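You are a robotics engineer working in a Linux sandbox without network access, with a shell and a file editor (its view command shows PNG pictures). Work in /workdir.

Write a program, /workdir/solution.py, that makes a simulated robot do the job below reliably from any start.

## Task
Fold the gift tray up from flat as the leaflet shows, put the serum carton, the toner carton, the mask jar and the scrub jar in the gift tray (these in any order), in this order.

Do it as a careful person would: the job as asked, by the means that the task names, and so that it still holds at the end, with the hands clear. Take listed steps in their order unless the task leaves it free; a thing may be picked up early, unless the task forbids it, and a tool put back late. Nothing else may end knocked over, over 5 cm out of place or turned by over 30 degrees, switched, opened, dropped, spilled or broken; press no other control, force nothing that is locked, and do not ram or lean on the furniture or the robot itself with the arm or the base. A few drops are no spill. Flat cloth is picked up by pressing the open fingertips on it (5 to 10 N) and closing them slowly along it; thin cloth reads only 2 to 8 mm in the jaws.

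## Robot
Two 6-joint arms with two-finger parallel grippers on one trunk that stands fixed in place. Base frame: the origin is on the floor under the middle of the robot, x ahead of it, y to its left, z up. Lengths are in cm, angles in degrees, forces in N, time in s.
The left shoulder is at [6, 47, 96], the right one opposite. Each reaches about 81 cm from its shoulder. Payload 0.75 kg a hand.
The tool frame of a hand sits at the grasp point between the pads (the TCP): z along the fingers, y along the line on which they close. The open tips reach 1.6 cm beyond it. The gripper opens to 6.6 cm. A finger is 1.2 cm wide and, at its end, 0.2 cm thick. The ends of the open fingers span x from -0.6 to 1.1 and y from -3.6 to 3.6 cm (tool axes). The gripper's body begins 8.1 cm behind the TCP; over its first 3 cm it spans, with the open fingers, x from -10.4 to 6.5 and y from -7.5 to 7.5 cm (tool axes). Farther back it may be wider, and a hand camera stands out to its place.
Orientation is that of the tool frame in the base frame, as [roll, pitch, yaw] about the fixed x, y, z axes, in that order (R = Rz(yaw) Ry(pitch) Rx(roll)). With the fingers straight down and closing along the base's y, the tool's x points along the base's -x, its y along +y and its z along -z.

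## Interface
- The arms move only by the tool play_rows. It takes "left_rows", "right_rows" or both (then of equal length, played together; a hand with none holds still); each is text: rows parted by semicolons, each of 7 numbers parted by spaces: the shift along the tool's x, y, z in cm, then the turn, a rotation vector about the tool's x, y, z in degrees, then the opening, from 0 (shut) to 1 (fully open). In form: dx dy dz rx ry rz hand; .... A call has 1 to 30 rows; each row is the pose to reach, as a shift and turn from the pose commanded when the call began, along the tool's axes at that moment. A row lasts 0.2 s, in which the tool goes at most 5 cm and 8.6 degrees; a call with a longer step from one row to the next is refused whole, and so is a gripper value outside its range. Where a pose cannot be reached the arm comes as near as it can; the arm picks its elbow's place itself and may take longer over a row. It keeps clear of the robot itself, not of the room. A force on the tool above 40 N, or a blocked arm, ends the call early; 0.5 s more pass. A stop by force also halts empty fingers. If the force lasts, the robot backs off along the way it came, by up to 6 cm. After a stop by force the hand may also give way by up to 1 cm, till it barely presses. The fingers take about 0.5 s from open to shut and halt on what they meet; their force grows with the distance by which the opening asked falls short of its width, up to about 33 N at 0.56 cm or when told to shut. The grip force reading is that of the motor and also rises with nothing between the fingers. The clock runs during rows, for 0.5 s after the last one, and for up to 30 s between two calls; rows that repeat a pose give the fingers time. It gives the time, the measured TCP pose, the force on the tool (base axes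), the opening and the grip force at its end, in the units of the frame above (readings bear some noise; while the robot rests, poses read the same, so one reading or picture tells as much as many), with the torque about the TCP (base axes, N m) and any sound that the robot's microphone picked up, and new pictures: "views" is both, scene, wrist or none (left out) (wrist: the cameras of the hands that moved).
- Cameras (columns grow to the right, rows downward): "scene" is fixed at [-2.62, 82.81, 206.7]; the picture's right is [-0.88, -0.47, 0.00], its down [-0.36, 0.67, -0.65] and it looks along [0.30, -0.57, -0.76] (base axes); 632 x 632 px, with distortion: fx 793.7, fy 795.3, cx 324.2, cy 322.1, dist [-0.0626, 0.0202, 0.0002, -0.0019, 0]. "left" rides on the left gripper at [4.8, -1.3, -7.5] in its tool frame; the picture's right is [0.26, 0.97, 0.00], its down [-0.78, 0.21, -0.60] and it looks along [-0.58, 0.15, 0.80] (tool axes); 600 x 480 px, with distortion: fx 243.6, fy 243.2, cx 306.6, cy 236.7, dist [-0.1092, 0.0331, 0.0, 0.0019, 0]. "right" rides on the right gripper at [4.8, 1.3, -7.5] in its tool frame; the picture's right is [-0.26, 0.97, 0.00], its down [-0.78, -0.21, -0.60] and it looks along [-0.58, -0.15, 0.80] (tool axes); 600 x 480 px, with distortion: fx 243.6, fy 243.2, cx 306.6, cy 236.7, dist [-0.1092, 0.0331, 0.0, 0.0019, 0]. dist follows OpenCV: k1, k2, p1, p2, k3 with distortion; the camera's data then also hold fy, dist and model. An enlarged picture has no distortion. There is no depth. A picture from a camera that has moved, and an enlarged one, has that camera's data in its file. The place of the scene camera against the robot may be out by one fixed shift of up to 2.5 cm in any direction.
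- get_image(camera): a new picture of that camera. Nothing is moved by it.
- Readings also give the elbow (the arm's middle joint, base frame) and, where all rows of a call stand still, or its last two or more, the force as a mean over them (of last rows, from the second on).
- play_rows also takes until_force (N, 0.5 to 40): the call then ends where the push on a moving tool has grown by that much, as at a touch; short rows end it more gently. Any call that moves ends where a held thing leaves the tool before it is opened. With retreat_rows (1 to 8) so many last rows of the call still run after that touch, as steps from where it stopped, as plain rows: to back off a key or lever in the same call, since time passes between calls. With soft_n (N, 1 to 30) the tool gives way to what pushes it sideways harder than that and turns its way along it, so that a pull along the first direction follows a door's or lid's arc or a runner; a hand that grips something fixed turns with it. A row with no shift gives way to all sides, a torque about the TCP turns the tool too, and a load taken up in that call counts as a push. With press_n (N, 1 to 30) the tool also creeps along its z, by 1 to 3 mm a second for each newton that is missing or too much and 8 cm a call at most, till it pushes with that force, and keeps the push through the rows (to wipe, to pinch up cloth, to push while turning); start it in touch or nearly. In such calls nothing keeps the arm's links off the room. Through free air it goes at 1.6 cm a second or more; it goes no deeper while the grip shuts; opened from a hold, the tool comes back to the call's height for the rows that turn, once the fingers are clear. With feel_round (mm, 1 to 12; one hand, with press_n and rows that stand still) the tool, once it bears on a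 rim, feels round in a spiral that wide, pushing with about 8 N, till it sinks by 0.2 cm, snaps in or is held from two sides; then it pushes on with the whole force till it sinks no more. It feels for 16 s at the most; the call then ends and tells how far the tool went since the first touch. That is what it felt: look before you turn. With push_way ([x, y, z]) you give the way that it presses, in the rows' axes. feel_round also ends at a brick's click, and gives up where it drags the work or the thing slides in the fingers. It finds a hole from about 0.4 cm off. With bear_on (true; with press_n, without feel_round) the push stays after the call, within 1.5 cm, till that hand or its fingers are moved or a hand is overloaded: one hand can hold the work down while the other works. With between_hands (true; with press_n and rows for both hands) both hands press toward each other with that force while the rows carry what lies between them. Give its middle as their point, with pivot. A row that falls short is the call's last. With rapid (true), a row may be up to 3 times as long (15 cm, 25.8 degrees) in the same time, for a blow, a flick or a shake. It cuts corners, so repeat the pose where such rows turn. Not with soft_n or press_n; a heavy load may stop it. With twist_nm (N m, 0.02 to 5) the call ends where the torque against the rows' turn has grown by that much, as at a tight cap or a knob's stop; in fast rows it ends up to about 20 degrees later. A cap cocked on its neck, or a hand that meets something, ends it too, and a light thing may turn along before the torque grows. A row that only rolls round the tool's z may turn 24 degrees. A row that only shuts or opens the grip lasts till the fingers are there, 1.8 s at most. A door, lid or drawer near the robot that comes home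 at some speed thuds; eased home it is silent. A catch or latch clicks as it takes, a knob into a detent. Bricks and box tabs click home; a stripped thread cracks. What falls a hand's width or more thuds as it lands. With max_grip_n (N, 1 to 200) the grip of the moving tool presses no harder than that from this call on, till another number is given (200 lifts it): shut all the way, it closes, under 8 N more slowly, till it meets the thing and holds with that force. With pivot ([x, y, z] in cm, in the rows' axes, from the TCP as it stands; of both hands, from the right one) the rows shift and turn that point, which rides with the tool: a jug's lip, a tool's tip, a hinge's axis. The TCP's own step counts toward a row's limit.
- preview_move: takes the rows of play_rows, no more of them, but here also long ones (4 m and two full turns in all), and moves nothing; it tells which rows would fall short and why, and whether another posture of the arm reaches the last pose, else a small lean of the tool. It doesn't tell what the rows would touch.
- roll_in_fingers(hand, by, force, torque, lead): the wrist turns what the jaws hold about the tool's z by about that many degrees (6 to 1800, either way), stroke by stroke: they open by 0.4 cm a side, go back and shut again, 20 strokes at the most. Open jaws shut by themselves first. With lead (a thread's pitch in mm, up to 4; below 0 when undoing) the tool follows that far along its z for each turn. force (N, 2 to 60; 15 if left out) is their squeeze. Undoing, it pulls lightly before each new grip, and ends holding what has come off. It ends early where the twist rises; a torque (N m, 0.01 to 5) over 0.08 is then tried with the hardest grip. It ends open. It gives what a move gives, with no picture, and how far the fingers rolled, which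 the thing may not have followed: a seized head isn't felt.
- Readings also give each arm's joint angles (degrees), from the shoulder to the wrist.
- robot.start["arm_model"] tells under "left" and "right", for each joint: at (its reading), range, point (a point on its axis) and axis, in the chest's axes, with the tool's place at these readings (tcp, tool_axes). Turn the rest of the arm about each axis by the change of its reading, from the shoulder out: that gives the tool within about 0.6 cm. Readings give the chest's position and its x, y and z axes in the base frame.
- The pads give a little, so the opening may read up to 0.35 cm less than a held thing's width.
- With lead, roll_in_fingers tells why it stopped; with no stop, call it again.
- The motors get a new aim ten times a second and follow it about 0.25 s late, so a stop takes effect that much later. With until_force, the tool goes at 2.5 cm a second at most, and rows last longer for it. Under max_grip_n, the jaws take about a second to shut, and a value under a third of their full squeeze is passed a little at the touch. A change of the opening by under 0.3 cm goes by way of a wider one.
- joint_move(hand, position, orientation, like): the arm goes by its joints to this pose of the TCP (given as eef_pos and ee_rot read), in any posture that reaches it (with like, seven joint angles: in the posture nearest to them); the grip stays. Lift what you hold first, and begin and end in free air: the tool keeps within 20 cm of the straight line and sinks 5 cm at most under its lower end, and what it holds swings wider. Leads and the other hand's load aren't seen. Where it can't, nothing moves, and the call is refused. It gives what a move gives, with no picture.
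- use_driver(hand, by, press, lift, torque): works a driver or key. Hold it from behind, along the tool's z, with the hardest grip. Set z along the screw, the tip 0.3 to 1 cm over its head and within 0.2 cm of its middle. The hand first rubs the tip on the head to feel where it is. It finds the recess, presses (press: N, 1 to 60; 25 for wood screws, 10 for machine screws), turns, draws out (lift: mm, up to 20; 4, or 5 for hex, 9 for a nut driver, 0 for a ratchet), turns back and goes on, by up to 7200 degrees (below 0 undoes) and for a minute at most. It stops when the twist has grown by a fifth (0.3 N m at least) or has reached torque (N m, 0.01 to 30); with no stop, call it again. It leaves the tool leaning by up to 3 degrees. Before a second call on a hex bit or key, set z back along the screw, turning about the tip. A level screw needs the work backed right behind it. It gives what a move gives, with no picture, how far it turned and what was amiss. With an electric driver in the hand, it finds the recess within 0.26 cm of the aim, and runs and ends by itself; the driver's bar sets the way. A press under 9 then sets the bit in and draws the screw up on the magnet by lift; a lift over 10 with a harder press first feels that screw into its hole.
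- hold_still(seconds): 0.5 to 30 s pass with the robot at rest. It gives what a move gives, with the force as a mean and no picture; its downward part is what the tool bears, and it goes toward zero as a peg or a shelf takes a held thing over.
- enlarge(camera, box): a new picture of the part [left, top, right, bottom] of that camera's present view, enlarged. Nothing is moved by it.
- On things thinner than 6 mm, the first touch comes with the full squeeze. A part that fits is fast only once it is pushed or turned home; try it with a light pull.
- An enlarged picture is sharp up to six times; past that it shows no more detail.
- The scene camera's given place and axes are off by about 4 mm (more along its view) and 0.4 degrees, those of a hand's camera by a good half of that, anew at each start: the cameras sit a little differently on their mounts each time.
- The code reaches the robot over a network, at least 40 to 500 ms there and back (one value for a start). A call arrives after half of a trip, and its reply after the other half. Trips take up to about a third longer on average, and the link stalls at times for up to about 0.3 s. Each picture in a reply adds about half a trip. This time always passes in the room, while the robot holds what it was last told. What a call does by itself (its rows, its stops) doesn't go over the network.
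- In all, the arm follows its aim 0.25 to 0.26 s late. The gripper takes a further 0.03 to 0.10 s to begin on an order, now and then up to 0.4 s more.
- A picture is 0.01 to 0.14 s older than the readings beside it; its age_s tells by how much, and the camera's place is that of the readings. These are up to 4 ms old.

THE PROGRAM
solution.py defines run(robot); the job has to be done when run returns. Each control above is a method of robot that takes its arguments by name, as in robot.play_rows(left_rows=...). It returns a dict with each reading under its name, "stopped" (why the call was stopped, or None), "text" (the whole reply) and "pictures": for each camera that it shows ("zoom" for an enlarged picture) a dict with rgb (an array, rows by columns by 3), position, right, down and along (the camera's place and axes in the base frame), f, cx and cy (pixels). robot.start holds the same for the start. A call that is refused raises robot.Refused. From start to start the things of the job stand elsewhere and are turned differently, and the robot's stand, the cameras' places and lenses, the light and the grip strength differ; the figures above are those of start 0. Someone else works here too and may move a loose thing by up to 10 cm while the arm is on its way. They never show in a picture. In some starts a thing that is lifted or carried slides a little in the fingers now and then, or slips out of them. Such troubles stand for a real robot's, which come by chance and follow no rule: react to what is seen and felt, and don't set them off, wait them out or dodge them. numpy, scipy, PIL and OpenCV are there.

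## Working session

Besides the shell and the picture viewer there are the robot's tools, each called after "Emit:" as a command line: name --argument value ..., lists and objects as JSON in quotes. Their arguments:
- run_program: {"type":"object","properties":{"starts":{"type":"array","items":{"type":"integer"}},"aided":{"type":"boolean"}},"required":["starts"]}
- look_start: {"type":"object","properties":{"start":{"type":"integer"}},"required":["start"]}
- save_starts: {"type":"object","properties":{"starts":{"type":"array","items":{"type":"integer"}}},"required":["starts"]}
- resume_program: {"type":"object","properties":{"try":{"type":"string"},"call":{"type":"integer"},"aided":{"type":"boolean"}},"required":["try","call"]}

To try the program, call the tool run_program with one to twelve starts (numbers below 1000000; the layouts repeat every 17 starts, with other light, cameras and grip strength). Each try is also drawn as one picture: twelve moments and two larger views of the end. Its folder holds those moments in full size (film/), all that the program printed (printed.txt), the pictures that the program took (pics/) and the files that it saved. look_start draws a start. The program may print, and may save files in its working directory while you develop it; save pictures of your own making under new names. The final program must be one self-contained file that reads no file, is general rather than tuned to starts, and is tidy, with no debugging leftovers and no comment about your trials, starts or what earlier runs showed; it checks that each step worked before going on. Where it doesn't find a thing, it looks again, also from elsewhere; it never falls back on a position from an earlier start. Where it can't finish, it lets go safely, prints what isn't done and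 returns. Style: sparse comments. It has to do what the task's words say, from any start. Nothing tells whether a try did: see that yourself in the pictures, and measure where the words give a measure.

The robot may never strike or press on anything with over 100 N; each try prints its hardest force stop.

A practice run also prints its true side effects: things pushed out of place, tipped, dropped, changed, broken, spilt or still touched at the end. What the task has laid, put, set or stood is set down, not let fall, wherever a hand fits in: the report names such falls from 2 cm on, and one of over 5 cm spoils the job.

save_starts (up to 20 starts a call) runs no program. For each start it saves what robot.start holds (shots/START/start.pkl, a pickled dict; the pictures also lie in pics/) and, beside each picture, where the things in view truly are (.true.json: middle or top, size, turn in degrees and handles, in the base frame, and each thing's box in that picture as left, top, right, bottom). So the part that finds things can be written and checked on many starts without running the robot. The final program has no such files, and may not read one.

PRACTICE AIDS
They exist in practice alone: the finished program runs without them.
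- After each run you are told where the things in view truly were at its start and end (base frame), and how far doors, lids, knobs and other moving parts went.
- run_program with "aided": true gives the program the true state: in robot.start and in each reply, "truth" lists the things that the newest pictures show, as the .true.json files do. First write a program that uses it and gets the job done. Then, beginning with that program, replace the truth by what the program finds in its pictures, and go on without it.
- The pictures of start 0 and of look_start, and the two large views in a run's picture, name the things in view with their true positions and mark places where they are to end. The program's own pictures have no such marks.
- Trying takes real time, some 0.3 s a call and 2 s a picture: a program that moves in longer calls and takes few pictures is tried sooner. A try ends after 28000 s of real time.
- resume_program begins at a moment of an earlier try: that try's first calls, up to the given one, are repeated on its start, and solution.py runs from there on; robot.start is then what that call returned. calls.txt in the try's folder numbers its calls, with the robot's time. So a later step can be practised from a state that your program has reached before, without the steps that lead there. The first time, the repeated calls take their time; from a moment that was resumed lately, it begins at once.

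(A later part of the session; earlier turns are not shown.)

View /tmp/m.png

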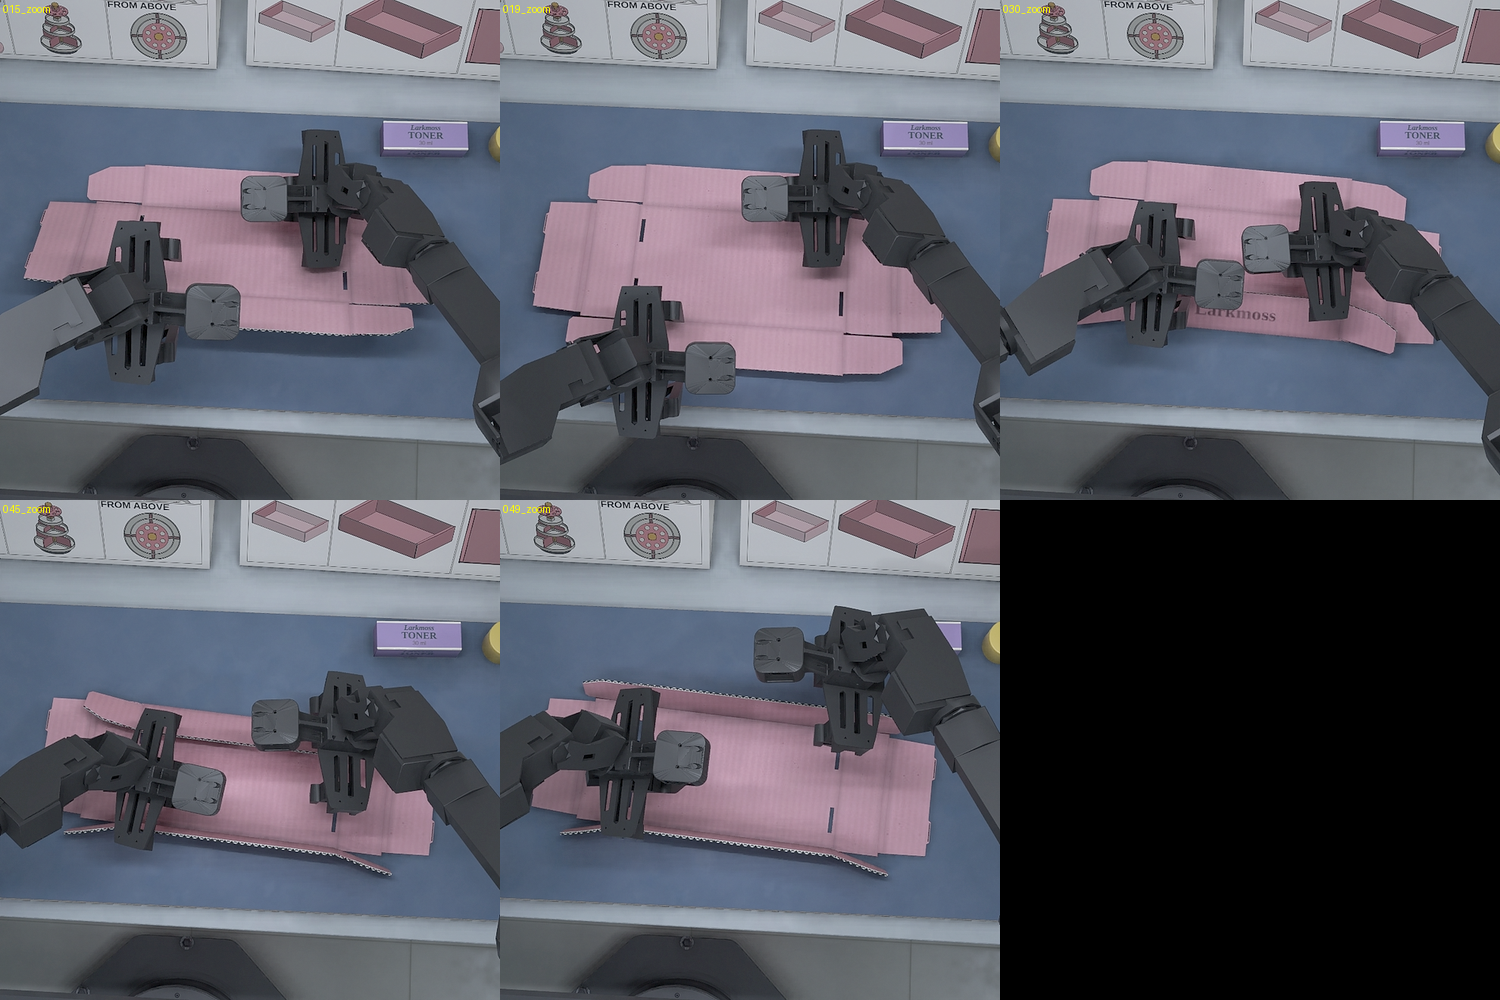

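```bash
cd /workdir; ls; ls dev runs; cat dev/kin.py dev/rig.py dev/e11.py; cat mk mont
```

```text
dev
mk
mont
pics
runs
shots
solution.py
start0
dev:
arm.py
e1.py
e10.py
e11.py
e2.py
e3.py
e4.py
e5.py
e6.py
e7.py
e8.py
e9.py
kin.py
lib0.py
rig.py

runs:
002_start16
003_start1
004_start1
005_start1
005_start7
006_start7
007_start1
008_start1
008_start7
009_start1
010_start1
011_start1
012_start1
013_start1
014_start1
015_start1
016_start1
017_start1
018_start1
019_start1
020_start2
021_start2
022_start2
023_start2
024_start2
025_start2
026_start2
027_start2
028_start16
import numpy as np, pickle
from scipy.spatial.transform import Rotation as Rot
np.set_printoptions(precision=2, suppress=True, linewidth=200)
HANDS = ('left', 'right')
JOINTS = [0, 1, 3, 4, 5, 6]
DOWN = np.diag([-1.0, 1.0, -1.0])


def turn(axis, deg):
    x, y, z = np.asarray(axis, float) / np.linalg.norm(axis)
    K = np.array([[0, -z, y], [z, 0, -x], [-y, x, 0]])
    a = np.radians(deg)
    return np.eye(3) + np.sin(a) * K + (1 - np.cos(a)) * K @ K


def Rx(deg): return turn([1, 0, 0], deg)
def Ry(deg): return turn([0, 1, 0], deg)
def Rz(deg): return turn([0, 0, 1], deg)
def rotvec(R): return Rot.from_matrix(R).as_rotvec()


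class Arm:
    def __init__(self, model, chest):
        self.at = np.array(model['at'])[JOINTS]
        self.range = np.array(model['range'])[JOINTS]
        self.axis = np.array(model['axis'])[JOINTS]
        self.axis /= np.linalg.norm(self.axis, axis=1)[:, None]
        self.point = np.array(model['point'])[JOINTS] + chest
        self.tcp = np.array(model['tcp']) + chest
        self.tool = Rot.from_matrix(np.array(model['tool_axes']).T).as_matrix()

    def chain(self, q):
        R, t, axes, points = np.eye(3), np.zeros(3), [], []
        for a, p, d in zip(self.axis, self.point, q - self.at):
            a, p = R @ a, R @ p + t
            axes.append(a)
            points.append(p)
            Q = turn(a, d)
            R, t = Q @ R, Q @ (t - p) + p
        return R @ self.tcp + t, R @ self.tool, np.array(axes), np.array(points)

    def fk(self, q):
        return self.chain(q)[:2]

    def jac(self, q):
        x, _, axes, points = self.chain(q)
        return np.vstack([np.cross(axes, x - points).T, axes.T])

    def ik(self, p, R, q):
        q = np.array(q, float)
        scale = np.array([1, 1, 1, 20, 20, 20.0])
        for _ in range(40):
            x, M, axes, points = self.chain(q)
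            e = np.r_[p - x, rotvec(R @ M.T)] * scale
            if np.abs(e).max() < 0.003:
                return q
            J = np.vstack([np.cross(axes, x - points).T, axes.T]) * scale[:, None]
            d = np.degrees(np.linalg.solve(J.T @ J + 0.05 * np.eye(6), J.T @ e))
            q += d * min(1, 25 / np.abs(d).max())
        return None
LOG = []
STIFF = np.array([70, 265, 227, 10, 37, 10.0])


def slack(arm, q, way):
    """Joint aim minus joint reading while the joints move in the given directions."""
    x, _, axes, points = arm.chain(q)
    g = np.einsum('ij,ij->i', np.cross(x - points, [0, 0, -1]), axes) / 50
    gw = np.cross(points[4] - points[1], [0, 0, -1]) @ axes[1] / 50
    load = 0.35 * g[1] + 0.65 * gw
    middle = np.array([0, 0.1 - 1.28 * load, -0.5, 0.04 - 1.2 * g[3], -1.2 * g[4], 0])
    half = np.array([0.22, 0.75 * load, 0.42, 0.12, 0.1, 0.22])
    return middle + half * way


def tipoff(side, g): return np.array([0.25, side * 3.3 * g, 1.6])
def drop(R): return 0.7 * abs(R[2, 0]) + 0.1 * abs(R[2, 1])


class Way:
    """A waypoint: the TCP's pose, the opening, and a push that the fingertip is to exert."""

    def __init__(self, p, R, grip, push=(0, 0, 0), arm=(0, 0, 0), rows=1):
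        self.p, self.R, self.grip, self.rows = np.array(p, float), R, grip, rows
        self.wrench = np.r_[push, np.cross(arm, push)] / 100


def tip(P, R, side=0, g=0, push=(0, 0, 0), rows=1):
    off = R @ tipoff(side, g)
    return Way(np.array(P, float) + [0, 0, drop(R)] - off, R, g, push, off, rows)


def tipof(H, side=0): return H.p + H.R @ tipoff(side, H.width / 6.6) - [0, 0, drop(H.R)]


class Hand:
    def __init__(self, name, start):
        self.name = name
        self.arm = Arm(start['arm_model'][name], np.array(start['chest position']))
        self.grip = min(1.0, start[name + '_width'] / 6.6)
        self.read(start)
        self.rest()

    def rest(self, cmd=None):
        self.goal, self.way, self.wrench = self.q.copy(), np.zeros(6), np.zeros(6)
        self.cmd = cmd or self.arm.fk(self.q + slack(self.arm, self.q, self.way))

    def read(self, r):
        n = self.name
        self.p = np.array(r[n + '_eef_pos'], float)
        self.R = Rot.from_euler('xyz', r[n + '_ee_rot'], degrees=True).as_matrix()
        self.q = np.array(r[n + '_joint angles'])[JOINTS]
        self.force = np.array(r[n + '_contact_force'], float)
        self.width = r[n + '_width']

    def plan(self, ways, step, spin):
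        p, R = self.arm.fk(self.goal)
        q, grip, wrench, out = self.goal, self.grip, self.wrench, []
        for w in ways:
            d = rotvec(R.T @ w.R)
            n = int(np.ceil(max(np.linalg.norm(w.p - p) / step, np.degrees(np.linalg.norm(d)) / spin, w.rows,
                                np.linalg.norm((w.wrench - wrench)[:3]) / 0.05)))
            for f in np.arange(1, n + 1) / n:
                q = self.arm.ik(p + (w.p - p) * f, R @ Rot.from_rotvec(d * f).as_matrix(), q)
                if q is None or (q < self.arm.range[:, 0] + 2).any() or (q > self.arm.range[:, 1] - 2).any():
                    raise RuntimeError(f'the {self.name} hand cannot reach {np.round(w.p, 1)} {q}')
                out.append((q, grip + (w.grip - grip) * f, wrench + (w.wrench - wrench) * f))
            p, R, grip, wrench = w.p, w.R, w.grip, w.wrench
        return out

    def rows(self, path):
        p0, R0 = self.cmd
        rows = []
        for q, self.grip, self.wrench in path:
            self.way = np.clip(self.way + (q - self.goal) / 0.08, -1, 1)
            self.goal = q
            aim = q + slack(self.arm, q, self.way) + np.degrees(self.arm.jac(q).T @ self.wrench / STIFF)
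            p, R = self.cmd = self.arm.fk(aim)
            self.aim = aim
            rows.append(' '.join('%.3f' % x for x in [*(R0.T @ (p - p0)), *np.degrees(rotvec(R0.T @ R)), self.grip]))
        return ';'.join(rows)


class Rig:
    def __init__(self, robot):
        self.robot = robot
        self.r = robot.start
        self.hands = {h: Hand(h, robot.start) for h in HANDS}
        self.n = self.stops = 0
        self.truth = {}
        self.upd(self.r)
        self.sc = robot.start['pictures'].get('scene')

    def upd(self, r):
        for t in r.get('truth') or []: self.truth[t['name']] = t

    def took(self, r):
        self.r = r
        self.n += 1
        self.upd(r)
        for hand in self.hands.values():
            hand.read(r)

    def jump(self, h, p, R):
        hand = self.hands[h]
        q = hand.arm.ik(p, R, hand.arm.at)
        self.took(self.robot.joint_move(hand=h, position=list(map(float, p)), like=list(np.insert(q, 2, 0)),
                                        orientation=list(Rot.from_matrix(R).as_euler('xyz', degrees=True))))
        hand.rest((np.array(p, float), R))

    def move(self, step=3.0, spin=7.0, tag='', views=None, extra={}, **ways):
        paths = {h: self.hands[h].plan(w, step, spin) for h, w in ways.items() if w}
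        n = max(map(len, paths.values()))
        for path in paths.values():
            path += path[-1:] * (n - len(path))
        for i in range(0, n, 30):
            rows = {h + '_rows': self.hands[h].rows(path[i:i + 30]) for h, path in paths.items()}
            if views and i + 30 >= n: rows['views'] = views
            self.took(self.robot.play_rows(**rows, **extra))
            for h in paths:
                hand = self.hands[h]
                LOG.append(dict(h=h, goal=hand.goal, cmd=hand.aim, q=hand.q, F=hand.force, T=self.r[h + '_torque'], way=hand.way, J=hand.arm.jac(hand.q), mid=slack(hand.arm, hand.q, 0 * hand.way), stop=self.r['stopped'], w=hand.wrench))
            pickle.dump(LOG, open('log.pkl', 'wb'))
            if self.r['stopped'] or 'out of reach' in self.r['text']:
                print('STOP', self.r['stopped'], [l for l in self.r['text'].split('\n') if not l.startswith(('left_', 'right_', 'chest', 'time', 'left joints', 'right joints'))])
                self.stops += 1
                if self.stops > 3: raise RuntimeError('stops')
                for h in paths:
                    hand = self.hands[h]
                    hand.rest((hand.p, hand.R) if 'measured one' in self.r['text'] else None)
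                break
        for h in paths if tag else []:
            hand = self.hands[h]
            print(f'[{self.n}] {tag} {h[0]} p{hand.p} e{hand.p - hand.arm.fk(hand.goal)[0]} F{hand.force} q5={hand.q[4]:.0f}', self.ang())
        for l in self.r['text'].split('\n'):
            if 'sound' in l or 'heard' in l: print('   ', l)

    def ang(self):
        if not self.truth: return ''
        T = self.truth['gift tray']
        return ' '.join(f"{''.join(w[0] for w in n.split()[2:])}={t['now']:.0f}" for n, t in sorted(self.truth.items()) if abs(t.get('now', 0)) > 1.5) + f" T{T['centre']} {T['yaw']}"

    def zoom(self, P, half=8):
        c = self.sc
        d = np.array(P, float) - c['position']; z = d @ c['along']
        u = c['cx'] + c['f'] * (d @ c['right']) / z; v = c['cy'] + c['f'] * (d @ c['down']) / z; r = c['f'] * half / z
        r = self.robot.enlarge(camera='scene', box=[int(max(0, u - r)), int(max(0, v - r)), int(min(631, u + r)), int(min(631, v + r))])
        self.n += 1; self.upd(r)
        return r

    def pic(self, cam):
        r = self.robot.get_image(camera=cam); self.n += 1; self.upd(r)
        return r
def run(robot):
    g=Rig(robot)
    def frame():
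        T=g.truth['gift tray']; return np.array([*T['centre'][:2],74.8]),Rz(T['yaw']+90)
    c,Y=frame()
    W=lambda u,v,z: c+Y@np.array([u,v,z])
    loc=lambda P: (Y.T@(P-c)).round(1)
    NAME={1:'left',-1:'right'}
    def ori(s,lean,pitch): return Y@Rx(-s*lean)@Ry(pitch)@Rz(-90*s)@DOWN
    def go(s,ways,**k): g.move(**{NAME[s]:ways},**k)
    def hold(s,u,v,R,F=24,up=3):
        H=g.hands[NAME[s]]
        go(s,[tip(W(u,v,up),R)]); go(s,[tip(W(u,v,0.3),R,push=(0,0,-4))],step=0.7)
        P=tipof(H); go(s,[tip(P,R,push=(0,0,-F))],tag='hold')
    def lift(s,up=3):
        H=g.hands[NAME[s]]; go(s,[tip(tipof(H)+[0,0,up],H.arm.fk(H.goal)[1])])
    s=-1 if c[1]<0 else 1; p=-s
    HP=g.hands[NAME[p]]
    RH=ori(s,35,-10)
    g.jump(NAME[s],W(8,s*12,14),RH); g.jump(NAME[p],W(-9,p*12,14),ori(p,20,-8))
    hold(s,10,s*4,RH)
    v=p*6; R=ori(p,20,-8); F=7
    go(p,[tip(W(-13.1,v,2),R,-p,1)]); go(p,[tip(W(-13.1,v,-0.2),R,-p,1,push=(0,0,-3))],step=0.8); z0=tipof(HP,-p)[2]-74.8
    go(p,[tip(W(-12.15,v,z0),R,-p,1,push=(3,0,-3)),tip(W(-12.15,v,z0),R,-p,1,push=(F,0,-3))],step=1,tag='push')
    def arc(a,F,tau=8):
        b=np.radians(a); return tip(W(7.15-19.3*np.cos(b),v,z0+19.3*np.sin(b)),ori(p,20,-tau),-p,1,push=(F*np.cos(b),0,1.5-F*np.sin(b)))
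    go(p,[arc(a,F) for a in range(2,13,2)],step=0.5,tag='l12')
    go(p,[arc(a,F) for a in range(14,25,2)],step=0.7,tag='l24')
    go(p,[arc(a,F) for a in range(26,41,2)],step=0.7,tag='l40'); g.zoom(W(0,0,5),28)
    go(p,[arc(a,F-2) for a in range(38,15,-2)],step=1.4,tag='l16')
    R=ori(p,20,-25)
    go(p,[tip(W(-13,v,5),ori(p,20,-8),-p,1)],tag='free'); g.zoom(W(0,0,5),28)
    go(p,[tip(W(-13,v,0.6),R,-p,1),tip(W(-11,v,0.4),R,-p,1)],tag='under')
    lift(s); c,Y=frame()
    hold(s,2.5,s*4,ori(s,35,0))
    def plow(p,d,v,taus,r=3.8):
        ways=[]
        for a in range(20,171,10):
            b=np.radians(a); tau=np.interp(a,[20,90,170],taus)
            n=np.array([-d*np.sin(b),0,np.cos(b)]); e=np.array([d*np.cos(b),0,np.sin(b)])
            P=np.array([d*7.15,v,0.15])+r*e-0.15*n
            if a<60: P[2]-=0.9*(60-a)/40
            ways.append(tip(W(*P),ori(p,20,d*tau),d*p,1,push=Y@n*np.interp(a,[20,40,140,170],[2,5,5,10])))
        go(p,ways[:5],step=1,tag='p60'); go(p,ways[5:11],step=1,tag='p120'); go(p,ways[11:],step=1,tag='p170'); g.zoom(W(0,0,5),28)
        back=[]
        for a in (150,120,90,70):
            b=np.radians(a)
            back.append(tip(W(d*(7.15+r*np.cos(b)+0.3),v,0.3+r*np.sin(b)),ori(p,20,d*taus[1]),d*p,1))
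        go(p,back+[tip(W(d*9.5,v,8),ori(p,20,d*taus[1]),d*p,1)],tag='back')
    plow(p,-1,v,(25,20,10))
    lift(s,8); c,Y=frame()
    go(p,[tip(W(-1,p*4,9),ori(p,35,0))])
    hold(p,-2,p*4,ori(p,35,0))
    R=ori(s,25,15); v=s*8
    go(s,[tip(W(13.2,v,6),R,s,1)]); go(s,[tip(W(13.2,v,0.1),R,s,1),tip(W(11.5,v,0.1),R,s,1)],step=1,tag='behind')
    plow(s,1,v,(15,10,10))
    lift(p,8); g.zoom(W(0,0,5),28)
#!/bin/bash
cd /workdir; cat "$@" > solution.py
#!/usr/bin/env python3
import sys,glob
from PIL import Image,ImageDraw
a=sys.argv[1:]; S=int(a[0]); C=int(a[1]); fs=a[2:]
W=Image.new('RGB',(S*C,S*((len(fs)+C-1)//C)))
for j,f in enumerate(fs):
    im=Image.open(f).convert('RGB'); k=S/max(im.size); im=im.resize((int(im.width*k),int(im.height*k)),Image.LANCZOS)
    im=im.point(lambda v:int(255*(v/255)**0.75))
    ImageDraw.Draw(im).text((3,3),f.split('/')[-1][:-4],fill=(255,255,0))
    W.paste(im,((j%C)*S,(j//C)*S))
W.save('/tmp/m.png')
```

View /workdir/start0/pics/000_scene.png

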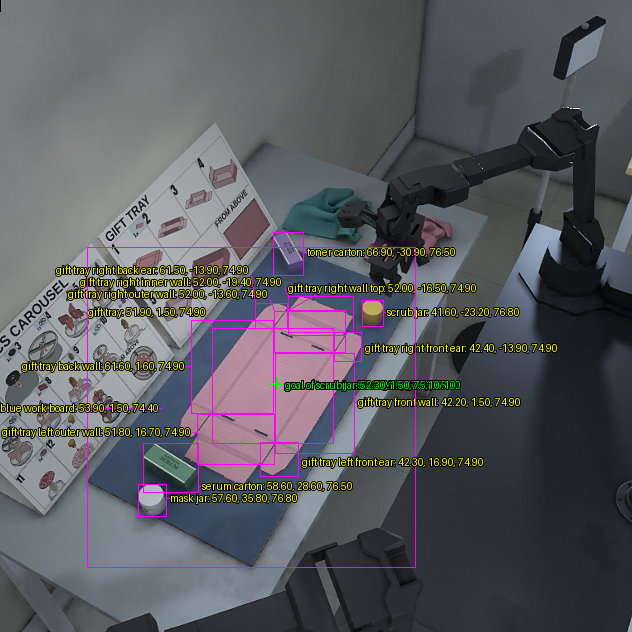

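```bash
cd /workdir; cat runs/028_start16/printed.txt; tail -15 runs/028_start16/calls.txt; ls runs/028_start16 runs/028_start16/pics runs/028_start16/film; cat dev/e9.py dev/e6.py
```

```text
[5] hold r p[ 52.94 -13.99  77.16] e[-0.31 -0.12 -0.1 ] F[ 9.3 10.5 17.2] q5=34  T[43.9, -9.3, 75.0] -89.0
[8] push l p[34.66 -3.04 77.36] e[ 0.08 -0.04  0.11] F[-14.4   7.1   8.6] q5=34  T[43.8, -9.3, 75.0] -89.0
[9] l12 l p[35.06 -2.98 80.98] e[ 0.06  0.01 -0.28] F[-9.1  1.1 -3.3] q5=38 bw=10 fw=2 T[44.0, -9.4, 76.2] -90.0
[10] l24 l p[36.24 -2.97 84.82] e[-0.01 -0.   -0.28] F[-10.5   0.4  -2.7] q5=45 bw=21 fw=4 T[44.4, -9.4, 77.6] -90.0
[11] l40 l p[39.   -2.97 89.52] e[-0.1  -0.05 -0.13] F[-13.6   7.4   3.6] q5=54 bw=37 fw=4 row=2 T[45.5, -9.4, 79.3] -90.0
[13] l16 l p[35.73 -2.85 82.73] e[0.4  0.13 0.16] F[-5.9  0.4  4.1] q5=41 bw=16 fw=2 low=2 row=3 T[44.3, -9.5, 76.9] -91.0
[14] free l p[33.65 -3.07 81.97] e[-0.08 -0.06 -0.09] F[ 4.3 -7.  -3. ] q5=40 bw=13 low=2 row=3 T[44.2, -9.5, 76.5] -91.0
[16] under l p[35.03 -2.57 78.11] e[ 0.03  0.14 -0.13] F[-3.2  5.7  2.1] q5=28 bw=11 low=2 row=2 T[44.1, -9.5, 76.3] -91.0
[20] hold r p[ 45.8  -14.86  77.3 ] e[-0.35 -0.22 -0.14] F[ 5.2 11.8 18.2] q5=38 bw=11 fw=12 T[44.0, -9.6, 75.0] -92.0
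[21] p60 l p[36.6  -3.03 80.64] e[-0.59 -0.14 -0.45] F[-7.7  2.3 -6.5] q5=30 bw=11 fw=48 T[44.1, -9.8, 74.9] -92.0
[22] p120 l p[41.32 -3.36 81.42] e[ 0.06 -0.31  0.44] F[-9.7  4.4  6. ] q5=37 bw=11 fw=113 T[44.1, -9.8, 74.9] -92.0
[23] p170 l p[43.24 -3.66 79.84] e[-0.21 -0.47  1.72] F[-12.3  11.3  26. ] q5=45 bw=11 fw=145 lfe=-21 rfe=-21 T[44.1, -9.8, 74.9] -92.0
[25] back l p[36.95 -2.85 85.63] e[-0.02  0.06 -0.  ] F[ 0.4 -1.3 -2.6] q5=37 bw=11 fw=78 lfe=-14 rfe=-14 T[44.1, -9.9, 74.9] -92.0
[30] hold l p[41.85 -4.82 77.16] e[-0.27  0.28 -0.1 ] F[  5.  -15.8  14.9] q5=41 bw=11 fw=78 lfe=-14 rfe=-14 T[43.9, -10.1, 74.9] -92.0
[32] behind r p[ 52.96 -19.59  77.86] e[ 0.65 -0.4   0.36] F[13.4  5.  -3.5] q5=71 bw=12 fw=78 lfe=-14 rfe=-14 T[43.9, -10.0, 74.9] -92.0
[33] p60 r p[ 50.37 -19.53  80.94] e[ 0.48 -0.68  0.31] F[14.4  0.  -4.4] q5=69 bw=53 fw=78 lfe=-14 rfe=-14 T[43.5, -10.0, 74.9] -94.0
[34] p120 r p[ 46.31 -19.1   81.32] e[ 0.3  -0.42  0.64] F[11.2 -0.2  4.4] q5=60 bw=106 fw=78 lfe=-14 rfe=-14 T[43.5, -10.0, 74.9] -94.0
[35] p170 r p[ 45.01 -18.9   79.38] e[ 0.95 -0.29  1.26] F[ 2.6 -1.  22.7] q5=53 bw=140 fw=78 lfe=-14 rbe=-9 rfe=-14 T[43.5, -10.0, 74.9] -94.0
[37] back r p[ 49.91 -18.78  85.04] e[-0.22  0.04 -0.12] F[ 0.4  0.8 -3.8] q5=70 bw=74 fw=78 lbe=-3 lfe=-14 rbe=-3 rfe=-14 T[43.5, -10.0, 74.9] -94.0
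25 41.1 s play_rows
26 43.1 s play_rows
27 44.7 s play_rows
28 46.0 s play_rows
29 47.5 s play_rows
30 49.0 s play_rows
31 50.5 s play_rows
32 52.9 s play_rows
33 54.6 s play_rows
34 56.5 s play_rows
35 58.2 s play_rows
36 58.4 s enlarge
37 60.7 s play_rows
38 62.4 s play_rows
39 62.6 s enlarge
runs/028_start16:
calls.txt
film
film.png
log.pkl
pics
printed.txt
solution.py

runs/028_start16/film:
00_0s.png
01_6s.png
02_12s.png
03_19s.png
04_24s.png
05_30s.png
06_37s.png
07_43s.png
08_49s.png
09_55s.png
10_61s.png
11_63s.png

runs/028_start16/pics:
000_left.json
000_left.png
000_right.json
000_right.png
000_scene.json
000_scene.png
015_zoom.json
015_zoom.png
019_zoom.json
019_zoom.png
030_zoom.json
030_zoom.png
045_zoom.json
045_zoom.png
049_zoom.json
049_zoom.png
def run(robot):
    g=Rig(robot)
    def frame():
        T=g.truth['gift tray']; return np.array([*T['centre'][:2],74.8]),Rz(T['yaw']+90)
    c,Y=frame()
    W=lambda u,v,z: c+Y@np.array([u,v,z])
    def pose(u,v,z,tau,gr=1): return at(W(u,-v,z),Y@Rx(tau)@DOWN,-1,gr)
    def mv(pts,**k): g.move(right=[pose(*p) for p in pts],**k)
    def rel(t=''):
        H=g.hands['right']; print(t,(Y.T@(H.p+H.R@tipoff(-1,H.width/6.6)-c)).round(1),g.ang())
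    RH=Y@Rx(-35)@Rz(-90)@DOWN
    g.jump('left',W(-8,14,14),RH); g.jump('right',W(-9,-20,14),Y@DOWN)
    def hold(u,v):
        g.move(left=[at(W(u,v,2.5),RH)]); g.move(left=[at(W(u,v,-0.7),RH)],step=0.6,tag='hold')
    hold(-9,6)
    u=-9.2
    for top in (20,40,60):
        mv([(u,19.7,2,8)]); mv([(u,19.7,0,8)],step=0.6)
        mv([(u,16.9,0,8)],step=1); rel('push')
        mv([(u,12.25+4.9*np.cos(b),6.3*np.sin(b),8) for b in np.radians(np.arange(5,top+1,5))],step=1); rel(top)
        mv([(u,20.5,6.3*np.sin(np.radians(top))*0.6,8)],step=1); rel('free')
        if g.truth['gift tray right front ear']['now']>12: break
    if g.truth['gift tray right front ear']['now']>8:
        for a in (60,75,90,105,120,135):
            b=np.radians(a); h=min(3,4.5*np.sin(b))
            mv([(u,19.5,0.3,30),(u,17,0.5,30),(u,12.25+h/np.tan(b)+0.3,h,30)],step=1); rel(a)
            mv([(u,19.5,1,30)],step=1); rel()
    mv([(u,22,9,8)]); g.move(left=[at(W(-9,6,2.5),RH)])
    c,Y=frame()
    hold(0,4)
    for top in (15,30,50):
        mv([(0,24.5,3,8)]); mv([(0,24.5,0,8)],step=0.6)
        mv([(0,21.7,0,8)],step=1); rel('push')
        mv([(0,12.6+9.5*np.cos(b),10.7*np.sin(b),8) for b in np.radians(np.arange(3,top+1,3))],step=1); rel(top)
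        mv([(0,25.5,10*np.sin(np.radians(top))*0.6,8)],step=1); rel('free')
def run(robot):
    g=Rig(robot)
    def frame():
        T=g.truth['gift tray']; return np.array([*T['centre'][:2],74.8]),Rz(T['yaw']+90)
    c,Y=frame()
    W=lambda u,v,z: c+Y@np.array([u,v,z])
    RR=Y@Rx(20)@Ry(-15)@Rz(90)@DOWN; RL=Y@Rx(-20)@Ry(-15)@Rz(-90)@DOWN
    g.jump('left',W(8,24,14),RL); g.jump('right',W(8,-24,14),RR)
    def both(u,z,**k): g.move(left=[at(W(u,21,z),RL)],right=[at(W(u,-21,z),RR)],**k)
    both(8.2,2); both(8.2,0,step=0.6,tag='down'); both(-1.0,0,step=1,tag='pull'); both(0,5)
    c,Y=frame()
    RB=Y@Rx(-15)@Ry(-40)@Rz(-90)@DOWN
    B=lambda u,z,R=RB: at(W(u,9,z),R,0,0)
    RH=Y@Rx(35)@Rz(90)@DOWN
    g.move(right=[at(W(0,-12,6),RH),at(W(0,-8,2),RH)],left=[at(W(0,18,8),RL),B(-13.5,3)]); g.move(left=[B(-13.5,-0.9)],step=0.6,tag='low')
    g.move(left=[B(-11,-0.9)],step=0.5,tag='under')
    for z in (0.3,1,1.5):
        g.move(left=[B(-11,z)],step=0.5,tag='up'); print(g.truth['gift tray front wall'])
    g.zoom(W(-8,0,1),16)
    g.move(left=[B(-11,0.3)],step=0.5,tag='up')
    g.move(right=[at(W(0,-8,-0.3),RH)],step=0.6,tag='press')
    for a in (30,45,60,75,90,105,120,135,150,165):
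        b=np.radians(a)
        h=min(2.8,4*np.sin(b))
        g.move(left=[B(-7.15-h/np.tan(b)-0.3,h)],step=1); s=g.ang()
        if a%45==0: g.zoom(W(-8,0,1),16)
        g.move(left=[B(-11.0,0.3)],step=1); print(a,s,'|',g.ang())
    robot.hold_still(seconds=10); g.move(left=[B(-11.3,0.6)],tag='later')
    robot.hold_still(seconds=30); g.move(left=[B(-11.3,0.6)],tag='later')
```

```bash
cd /workdir; cat shots/16/pics/*scene*.true.json | head -c 5000; ls shots/16 shots/16/pics; cat /tmp/lst.py
```

```text
{"time_s": 0.0, "things": [{"name": "gift tray", "centre": [43.8, -9.3, 74.9], "size": [25.1, 14.3, 0.3], "yaw": -89.0, "tilt": 0, "foot_top_z": [74.8, 75.1], "box": [247, 303, 380, 378]}, {"name": "serum carton", "centre": [41.3, 32.9, 75.7], "size": [10.0, 3.5, 3.5], "yaw": -177.0, "tilt": 0, "foot_top_z": [74.0, 77.5], "box": [82, 316, 110, 369]}, {"name": "gift tray inside", "top": [44.2, -9.3, 75.1], "size": [20.7, 11.6], "yaw": -89.0}, {"name": "toner carton", "centre": [60.9, -30.5, 76.5], "size": [10.0, 3.5, 3.5], "yaw": -88.0, "tilt": 0, "foot_top_z": [74.8, 78.3], "box": [400, 250, 454, 273]}, {"name": "mask jar", "centre": [31.8, 21.2, 76.8], "size": [4.5, 4.5, 4.0], "yaw": 28.0, "tilt": 0, "foot_top_z": [74.8, 78.8], "box": [134, 392, 163, 408]}, {"name": "scrub jar", "centre": [61.0, -40.9, 76.8], "size": [4.5, 4.5, 4.0], "yaw": 49.0, "tilt": 0, "foot_top_z": [74.8, 78.8], "box": [467, 249, 494, 277]}, {"name": "gift tray left front ear", "centre": [34.1, 6.0, 74.9], "handles": [[34.5, 8.8, 74.9]], "moves": "turns", "axis": [1.0, 0.01, 0.0], "pivot": [33.9, 2.8, 74.9], "now": 0.0, "shut_open": [90.0, 0.0], "box": [212, 377, 249, 403]}, {"name": "gift tray left inner wall", "centre": [43.6, 11.6, 74.9], "handles": [[43.6, 13.3, 74.9]], "moves": "turns", "axis":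 [1.0, 0.01, 0.0], "pivot": [43.6, 9.1, 74.9], "now": 0.0, "shut_open": [90.0, 0.0], "box": [191, 303, 223, 363]}, {"name": "gift tray left wall top", "centre": [43.6, 8.7, 74.9], "moves": "turns", "axis": [1.0, 0.01, 0.0], "pivot": [43.7, 8.4, 74.9], "now": 0.0, "shut_open": [90.0, 0.0], "box": [218, 303, 226, 374]}, {"name": "gift tray left outer wall", "centre": [43.7, 5.9, 74.9], "moves": "turns", "axis": [1.0, 0.01, 0.0], "pivot": [43.7, 3.3, 74.9], "now": 0.0, "shut_open": [90.0, 0.0], "box": [220, 302, 252, 377]}, {"name": "gift tray front wall", "centre": [34.1, -9.4, 74.9], "moves": "turns", "axis": [-0.01, 1.0, 0.0], "pivot": [36.7, -9.4, 74.9], "now": 0.0, "shut_open": [90.0, 0.0], "box": [246, 376, 377, 405]}, {"name": "gift tray right front ear", "centre": [34.4, -24.8, 74.9], "handles": [[34.9, -27.6, 74.9]], "moves": "turns", "axis": [-1.0, -0.01, 0.0], "pivot": [34.2, -21.6, 74.9], "now": 0.0, "shut_open": [90.0, 0.0], "box": [394, 386, 412, 403]}, {"name": "gift tray left back ear", "centre": [53.3, 6.2, 74.9], "handles": [[52.8, 9.0, 74.9]], "moves": "turns", "axis": [1.0, 0.01, 0.0], "pivot": [53.5, 3.1, 74.9], "now": 0.0, "shut_open": [90.0, 0.0], "box": [220, 280, 256, 303]}, {"name": "gift tray right outer wall", "centre": [44.0, -24.4, 74.9], "moves": "turns", "axis": [-1.0, -0.01, 0.0], "pivot": [44.0, -21.9, 74.9], "now": 0.0, "shut_open": [90.0, 0.0], "box": [378, 309, 407, 380]}, {"name": "blue work board", "centre": [45.8, -9.3, 74.4], "size": [72.0, 36.0, 0.8], "yaw": -89.0, "tilt": 0, "foot_top_z": [74.0, 74.8], "box": [122, 238, 500, 434]}, {"name": "gift tray right wall top", "centre": [44.0, -27.3, 74.9], "moves": "turns", "axis": [-1.0, -0.01, 0.0], "pivot": [44.0, -27.0, 74.9], "now": 0.0, "shut_open": [90.0, 0.0], "box": [405, 312, 410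, 382]}]}shots/16:
pics
start.pkl

shots/16/pics:
000_left.json
000_left.png
000_left.true.json
000_right.json
000_right.png
000_right.true.json
000_scene.json
000_scene.png
000_scene.true.json
import json,pickle
for i in range(17):
    T={}
    for c in ['left','right','scene']:
        for t in json.load(open(f'shots/{i}/pics/000_{c}.true.json'))['things']: T[t['name']]=t
    d=pickle.load(open(f'shots/{i}/start.pkl','rb'))
    print(i,'L',d['left_eef_pos'],'R',d['right_eef_pos'],'cam',d['pictures']['scene']['position'], d['chest position'])
    for n,t in T.items():
        if 'size' in t and 'centre' in t: print('    ',n,t['centre'],t['size'],t['yaw'])
```

```bash
cd /workdir; cat > /tmp/lst2.py <<'E'
import json,pickle,numpy as np
for i in range(17):
    T={}
    for c in ['left','right','scene']:
        for t in json.load(open(f'shots/{i}/pics/000_{c}.true.json'))['things']: T[t['name']]=t
    d=pickle.load(open(f'shots/{i}/start.pkl','rb'))
    c=np.array(T['gift tray']['centre']); a=np.radians(T['gift tray']['yaw']+90)
    s=f"{i:2d} T {c[0]:.1f} {c[1]:5.1f} {T['gift tray']['yaw']+90:+.0f} cam {np.round(d['pictures']['scene']['position']).astype(int)}"
    for n in ['serum carton','mask jar','toner carton','scrub jar']:
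        if n not in T: s+=f' | {n[:3]} ?'; continue
        e=np.array(T[n]['centre'])-c
        s+=f" | {n[:3]} {e[0]*np.cos(a)+e[1]*np.sin(a):5.1f} {-e[0]*np.sin(a)+e[1]*np.cos(a):5.1f} z{T[n]['centre'][2]:.1f}"+(f" {T[n]['yaw']%180:3.0f}" if 'cart' in n else '')
    print(s)
E
python3 /tmp/lst2.py; ./mont 330 6 shots/{0..16}/pics/000_scene.png
```

```text
 0 T 51.9   1.5 +0 cam [ -3  83 207] | ser   6.7  27.1 z76.5 174 | mas   5.7  34.3 z76.8 | ton  15.0 -32.4 z76.5 141 | scr -10.3 -24.7 z76.8
 1 T 45.1   3.4 +1 cam [ 17 -67 140] | ser  14.0  32.9 z76.5 134 | mas   2.3  37.7 z76.4 | ton  13.9 -31.5 z76.5 104 | scr -11.4 -25.3 z76.8
 2 T 50.0   5.8 +0 cam [ 22 -92 170] | ser  14.5  30.5 z76.5 155 | mas   2.9  36.8 z76.6 | ton  12.3 -34.2 z76.5 155 | scr -11.5 -35.5 z76.8
 3 T 50.0  -3.4 -1 cam [ 19 -87 184] | ser  16.6  23.5 z76.5  68 | mas  -9.5  32.4 z76.8 | ton  12.0 -29.2 z76.5 122 | scr -12.1 -29.4 z76.8
 4 T 39.2   6.1 +2 cam [ 19 -68 145] | ser  -9.0  35.8 z76.5  84 | mas  17.4  20.0 z76.8 | ton  -8.4 -33.6 z76.5  68 | scr  18.1 -10.5 z76.8
 5 T 39.6  -3.1 -1 cam [ 24 -77 136] | ser   0.4  37.7 z76.2 177 | mas  12.7  26.0 z76.8 | ton  16.8  -9.5 z76.5  96 | scr   4.4 -31.7 z76.8
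 6 T 46.1  -2.9 +2 cam [ 25 -75 138] | ser  10.8  27.7 z76.5  85 | mas  -1.4  27.1 z76.8 | ton  16.4 -14.4 z76.5  83 | scr   3.4 -35.0 z76.8
 7 T 38.6  -2.1 +0 cam [ 12 -47 164] | ser  -5.6  37.7 z76.3  27 | mas   9.6  34.9 z76.8 | ton   9.1 -36.4 z76.5 137 | scr  13.9 -22.8 z76.8
 8 T 39.5   7.0 +0 cam [-18 -76 222] | ser  14.7  37.7 z76.2 179 | mas   2.2  29.9 z76.8 | ton  18.0 -25.8 z76.5  60 | scr  17.8 -10.8 z76.8
 9 T 40.9 -10.8 +2 cam [  11 -116  154] | ser   9.7  34.4 z76.5  82 | mas -12.4  23.0 z76.8 | ton  16.3  -2.9 z76.5  77 | scr -14.0 -32.0 z76.8
10 T 39.9   2.4 -1 cam [-30 -69 223] | ser  -8.4  38.1 z76.3 158 | mas   9.0  41.2 z76.0 | ton  17.7 -21.4 z76.5 108 | scr  18.0  -5.0 z76.8
11 T 40.8  -5.7 +2 cam [ 23 -77 136] | ser  17.9  19.0 z76.5  62 | mas  -8.6  37.0 z76.5 | ton  13.9 -26.2 z76.5 173 | scr   3.0 -28.4 z76.8
12 T 39.4   7.7 +1 cam [ 21 -63 150] | ser  18.2  30.0 z76.5  66 | mas  15.8  16.8 z76.8 | ton  13.9 -32.4 z76.5   9 | scr  -8.1 -36.9 z76.6
13 T 39.0  -5.0 +1 cam [ 15  58 162] | ser   4.9  36.9 z76.4 145 | mas  -8.2  41.5 z76.0 | ton  18.5   3.5 z76.5 132 | scr  -8.0 -26.9 z76.8
14 T 45.8  -4.2 +2 cam [ 14 -53 163] | ser  15.4  31.4 z76.5  41 | mas   3.4  30.4 z76.8 | ton  14.6 -30.3 z76.5 122 | scr -11.6 -30.3 z76.8
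15 T 46.1   6.9 -1 cam [ 27 -14 177] | ser   1.6  37.6 z76.4  86 | mas  17.1  22.1 z76.8 | ton   4.3 -30.2 z76.5 117 | scr  16.5 -20.2 z76.8
16 T 43.8  -9.3 +1 cam [ 26 -11 182] | ser  -1.8  42.2 z75.7   3 | mas -11.5  30.7 z76.8 | ton  16.7 -21.5 z76.5  92 | scr  16.6 -31.9 z76.8
```

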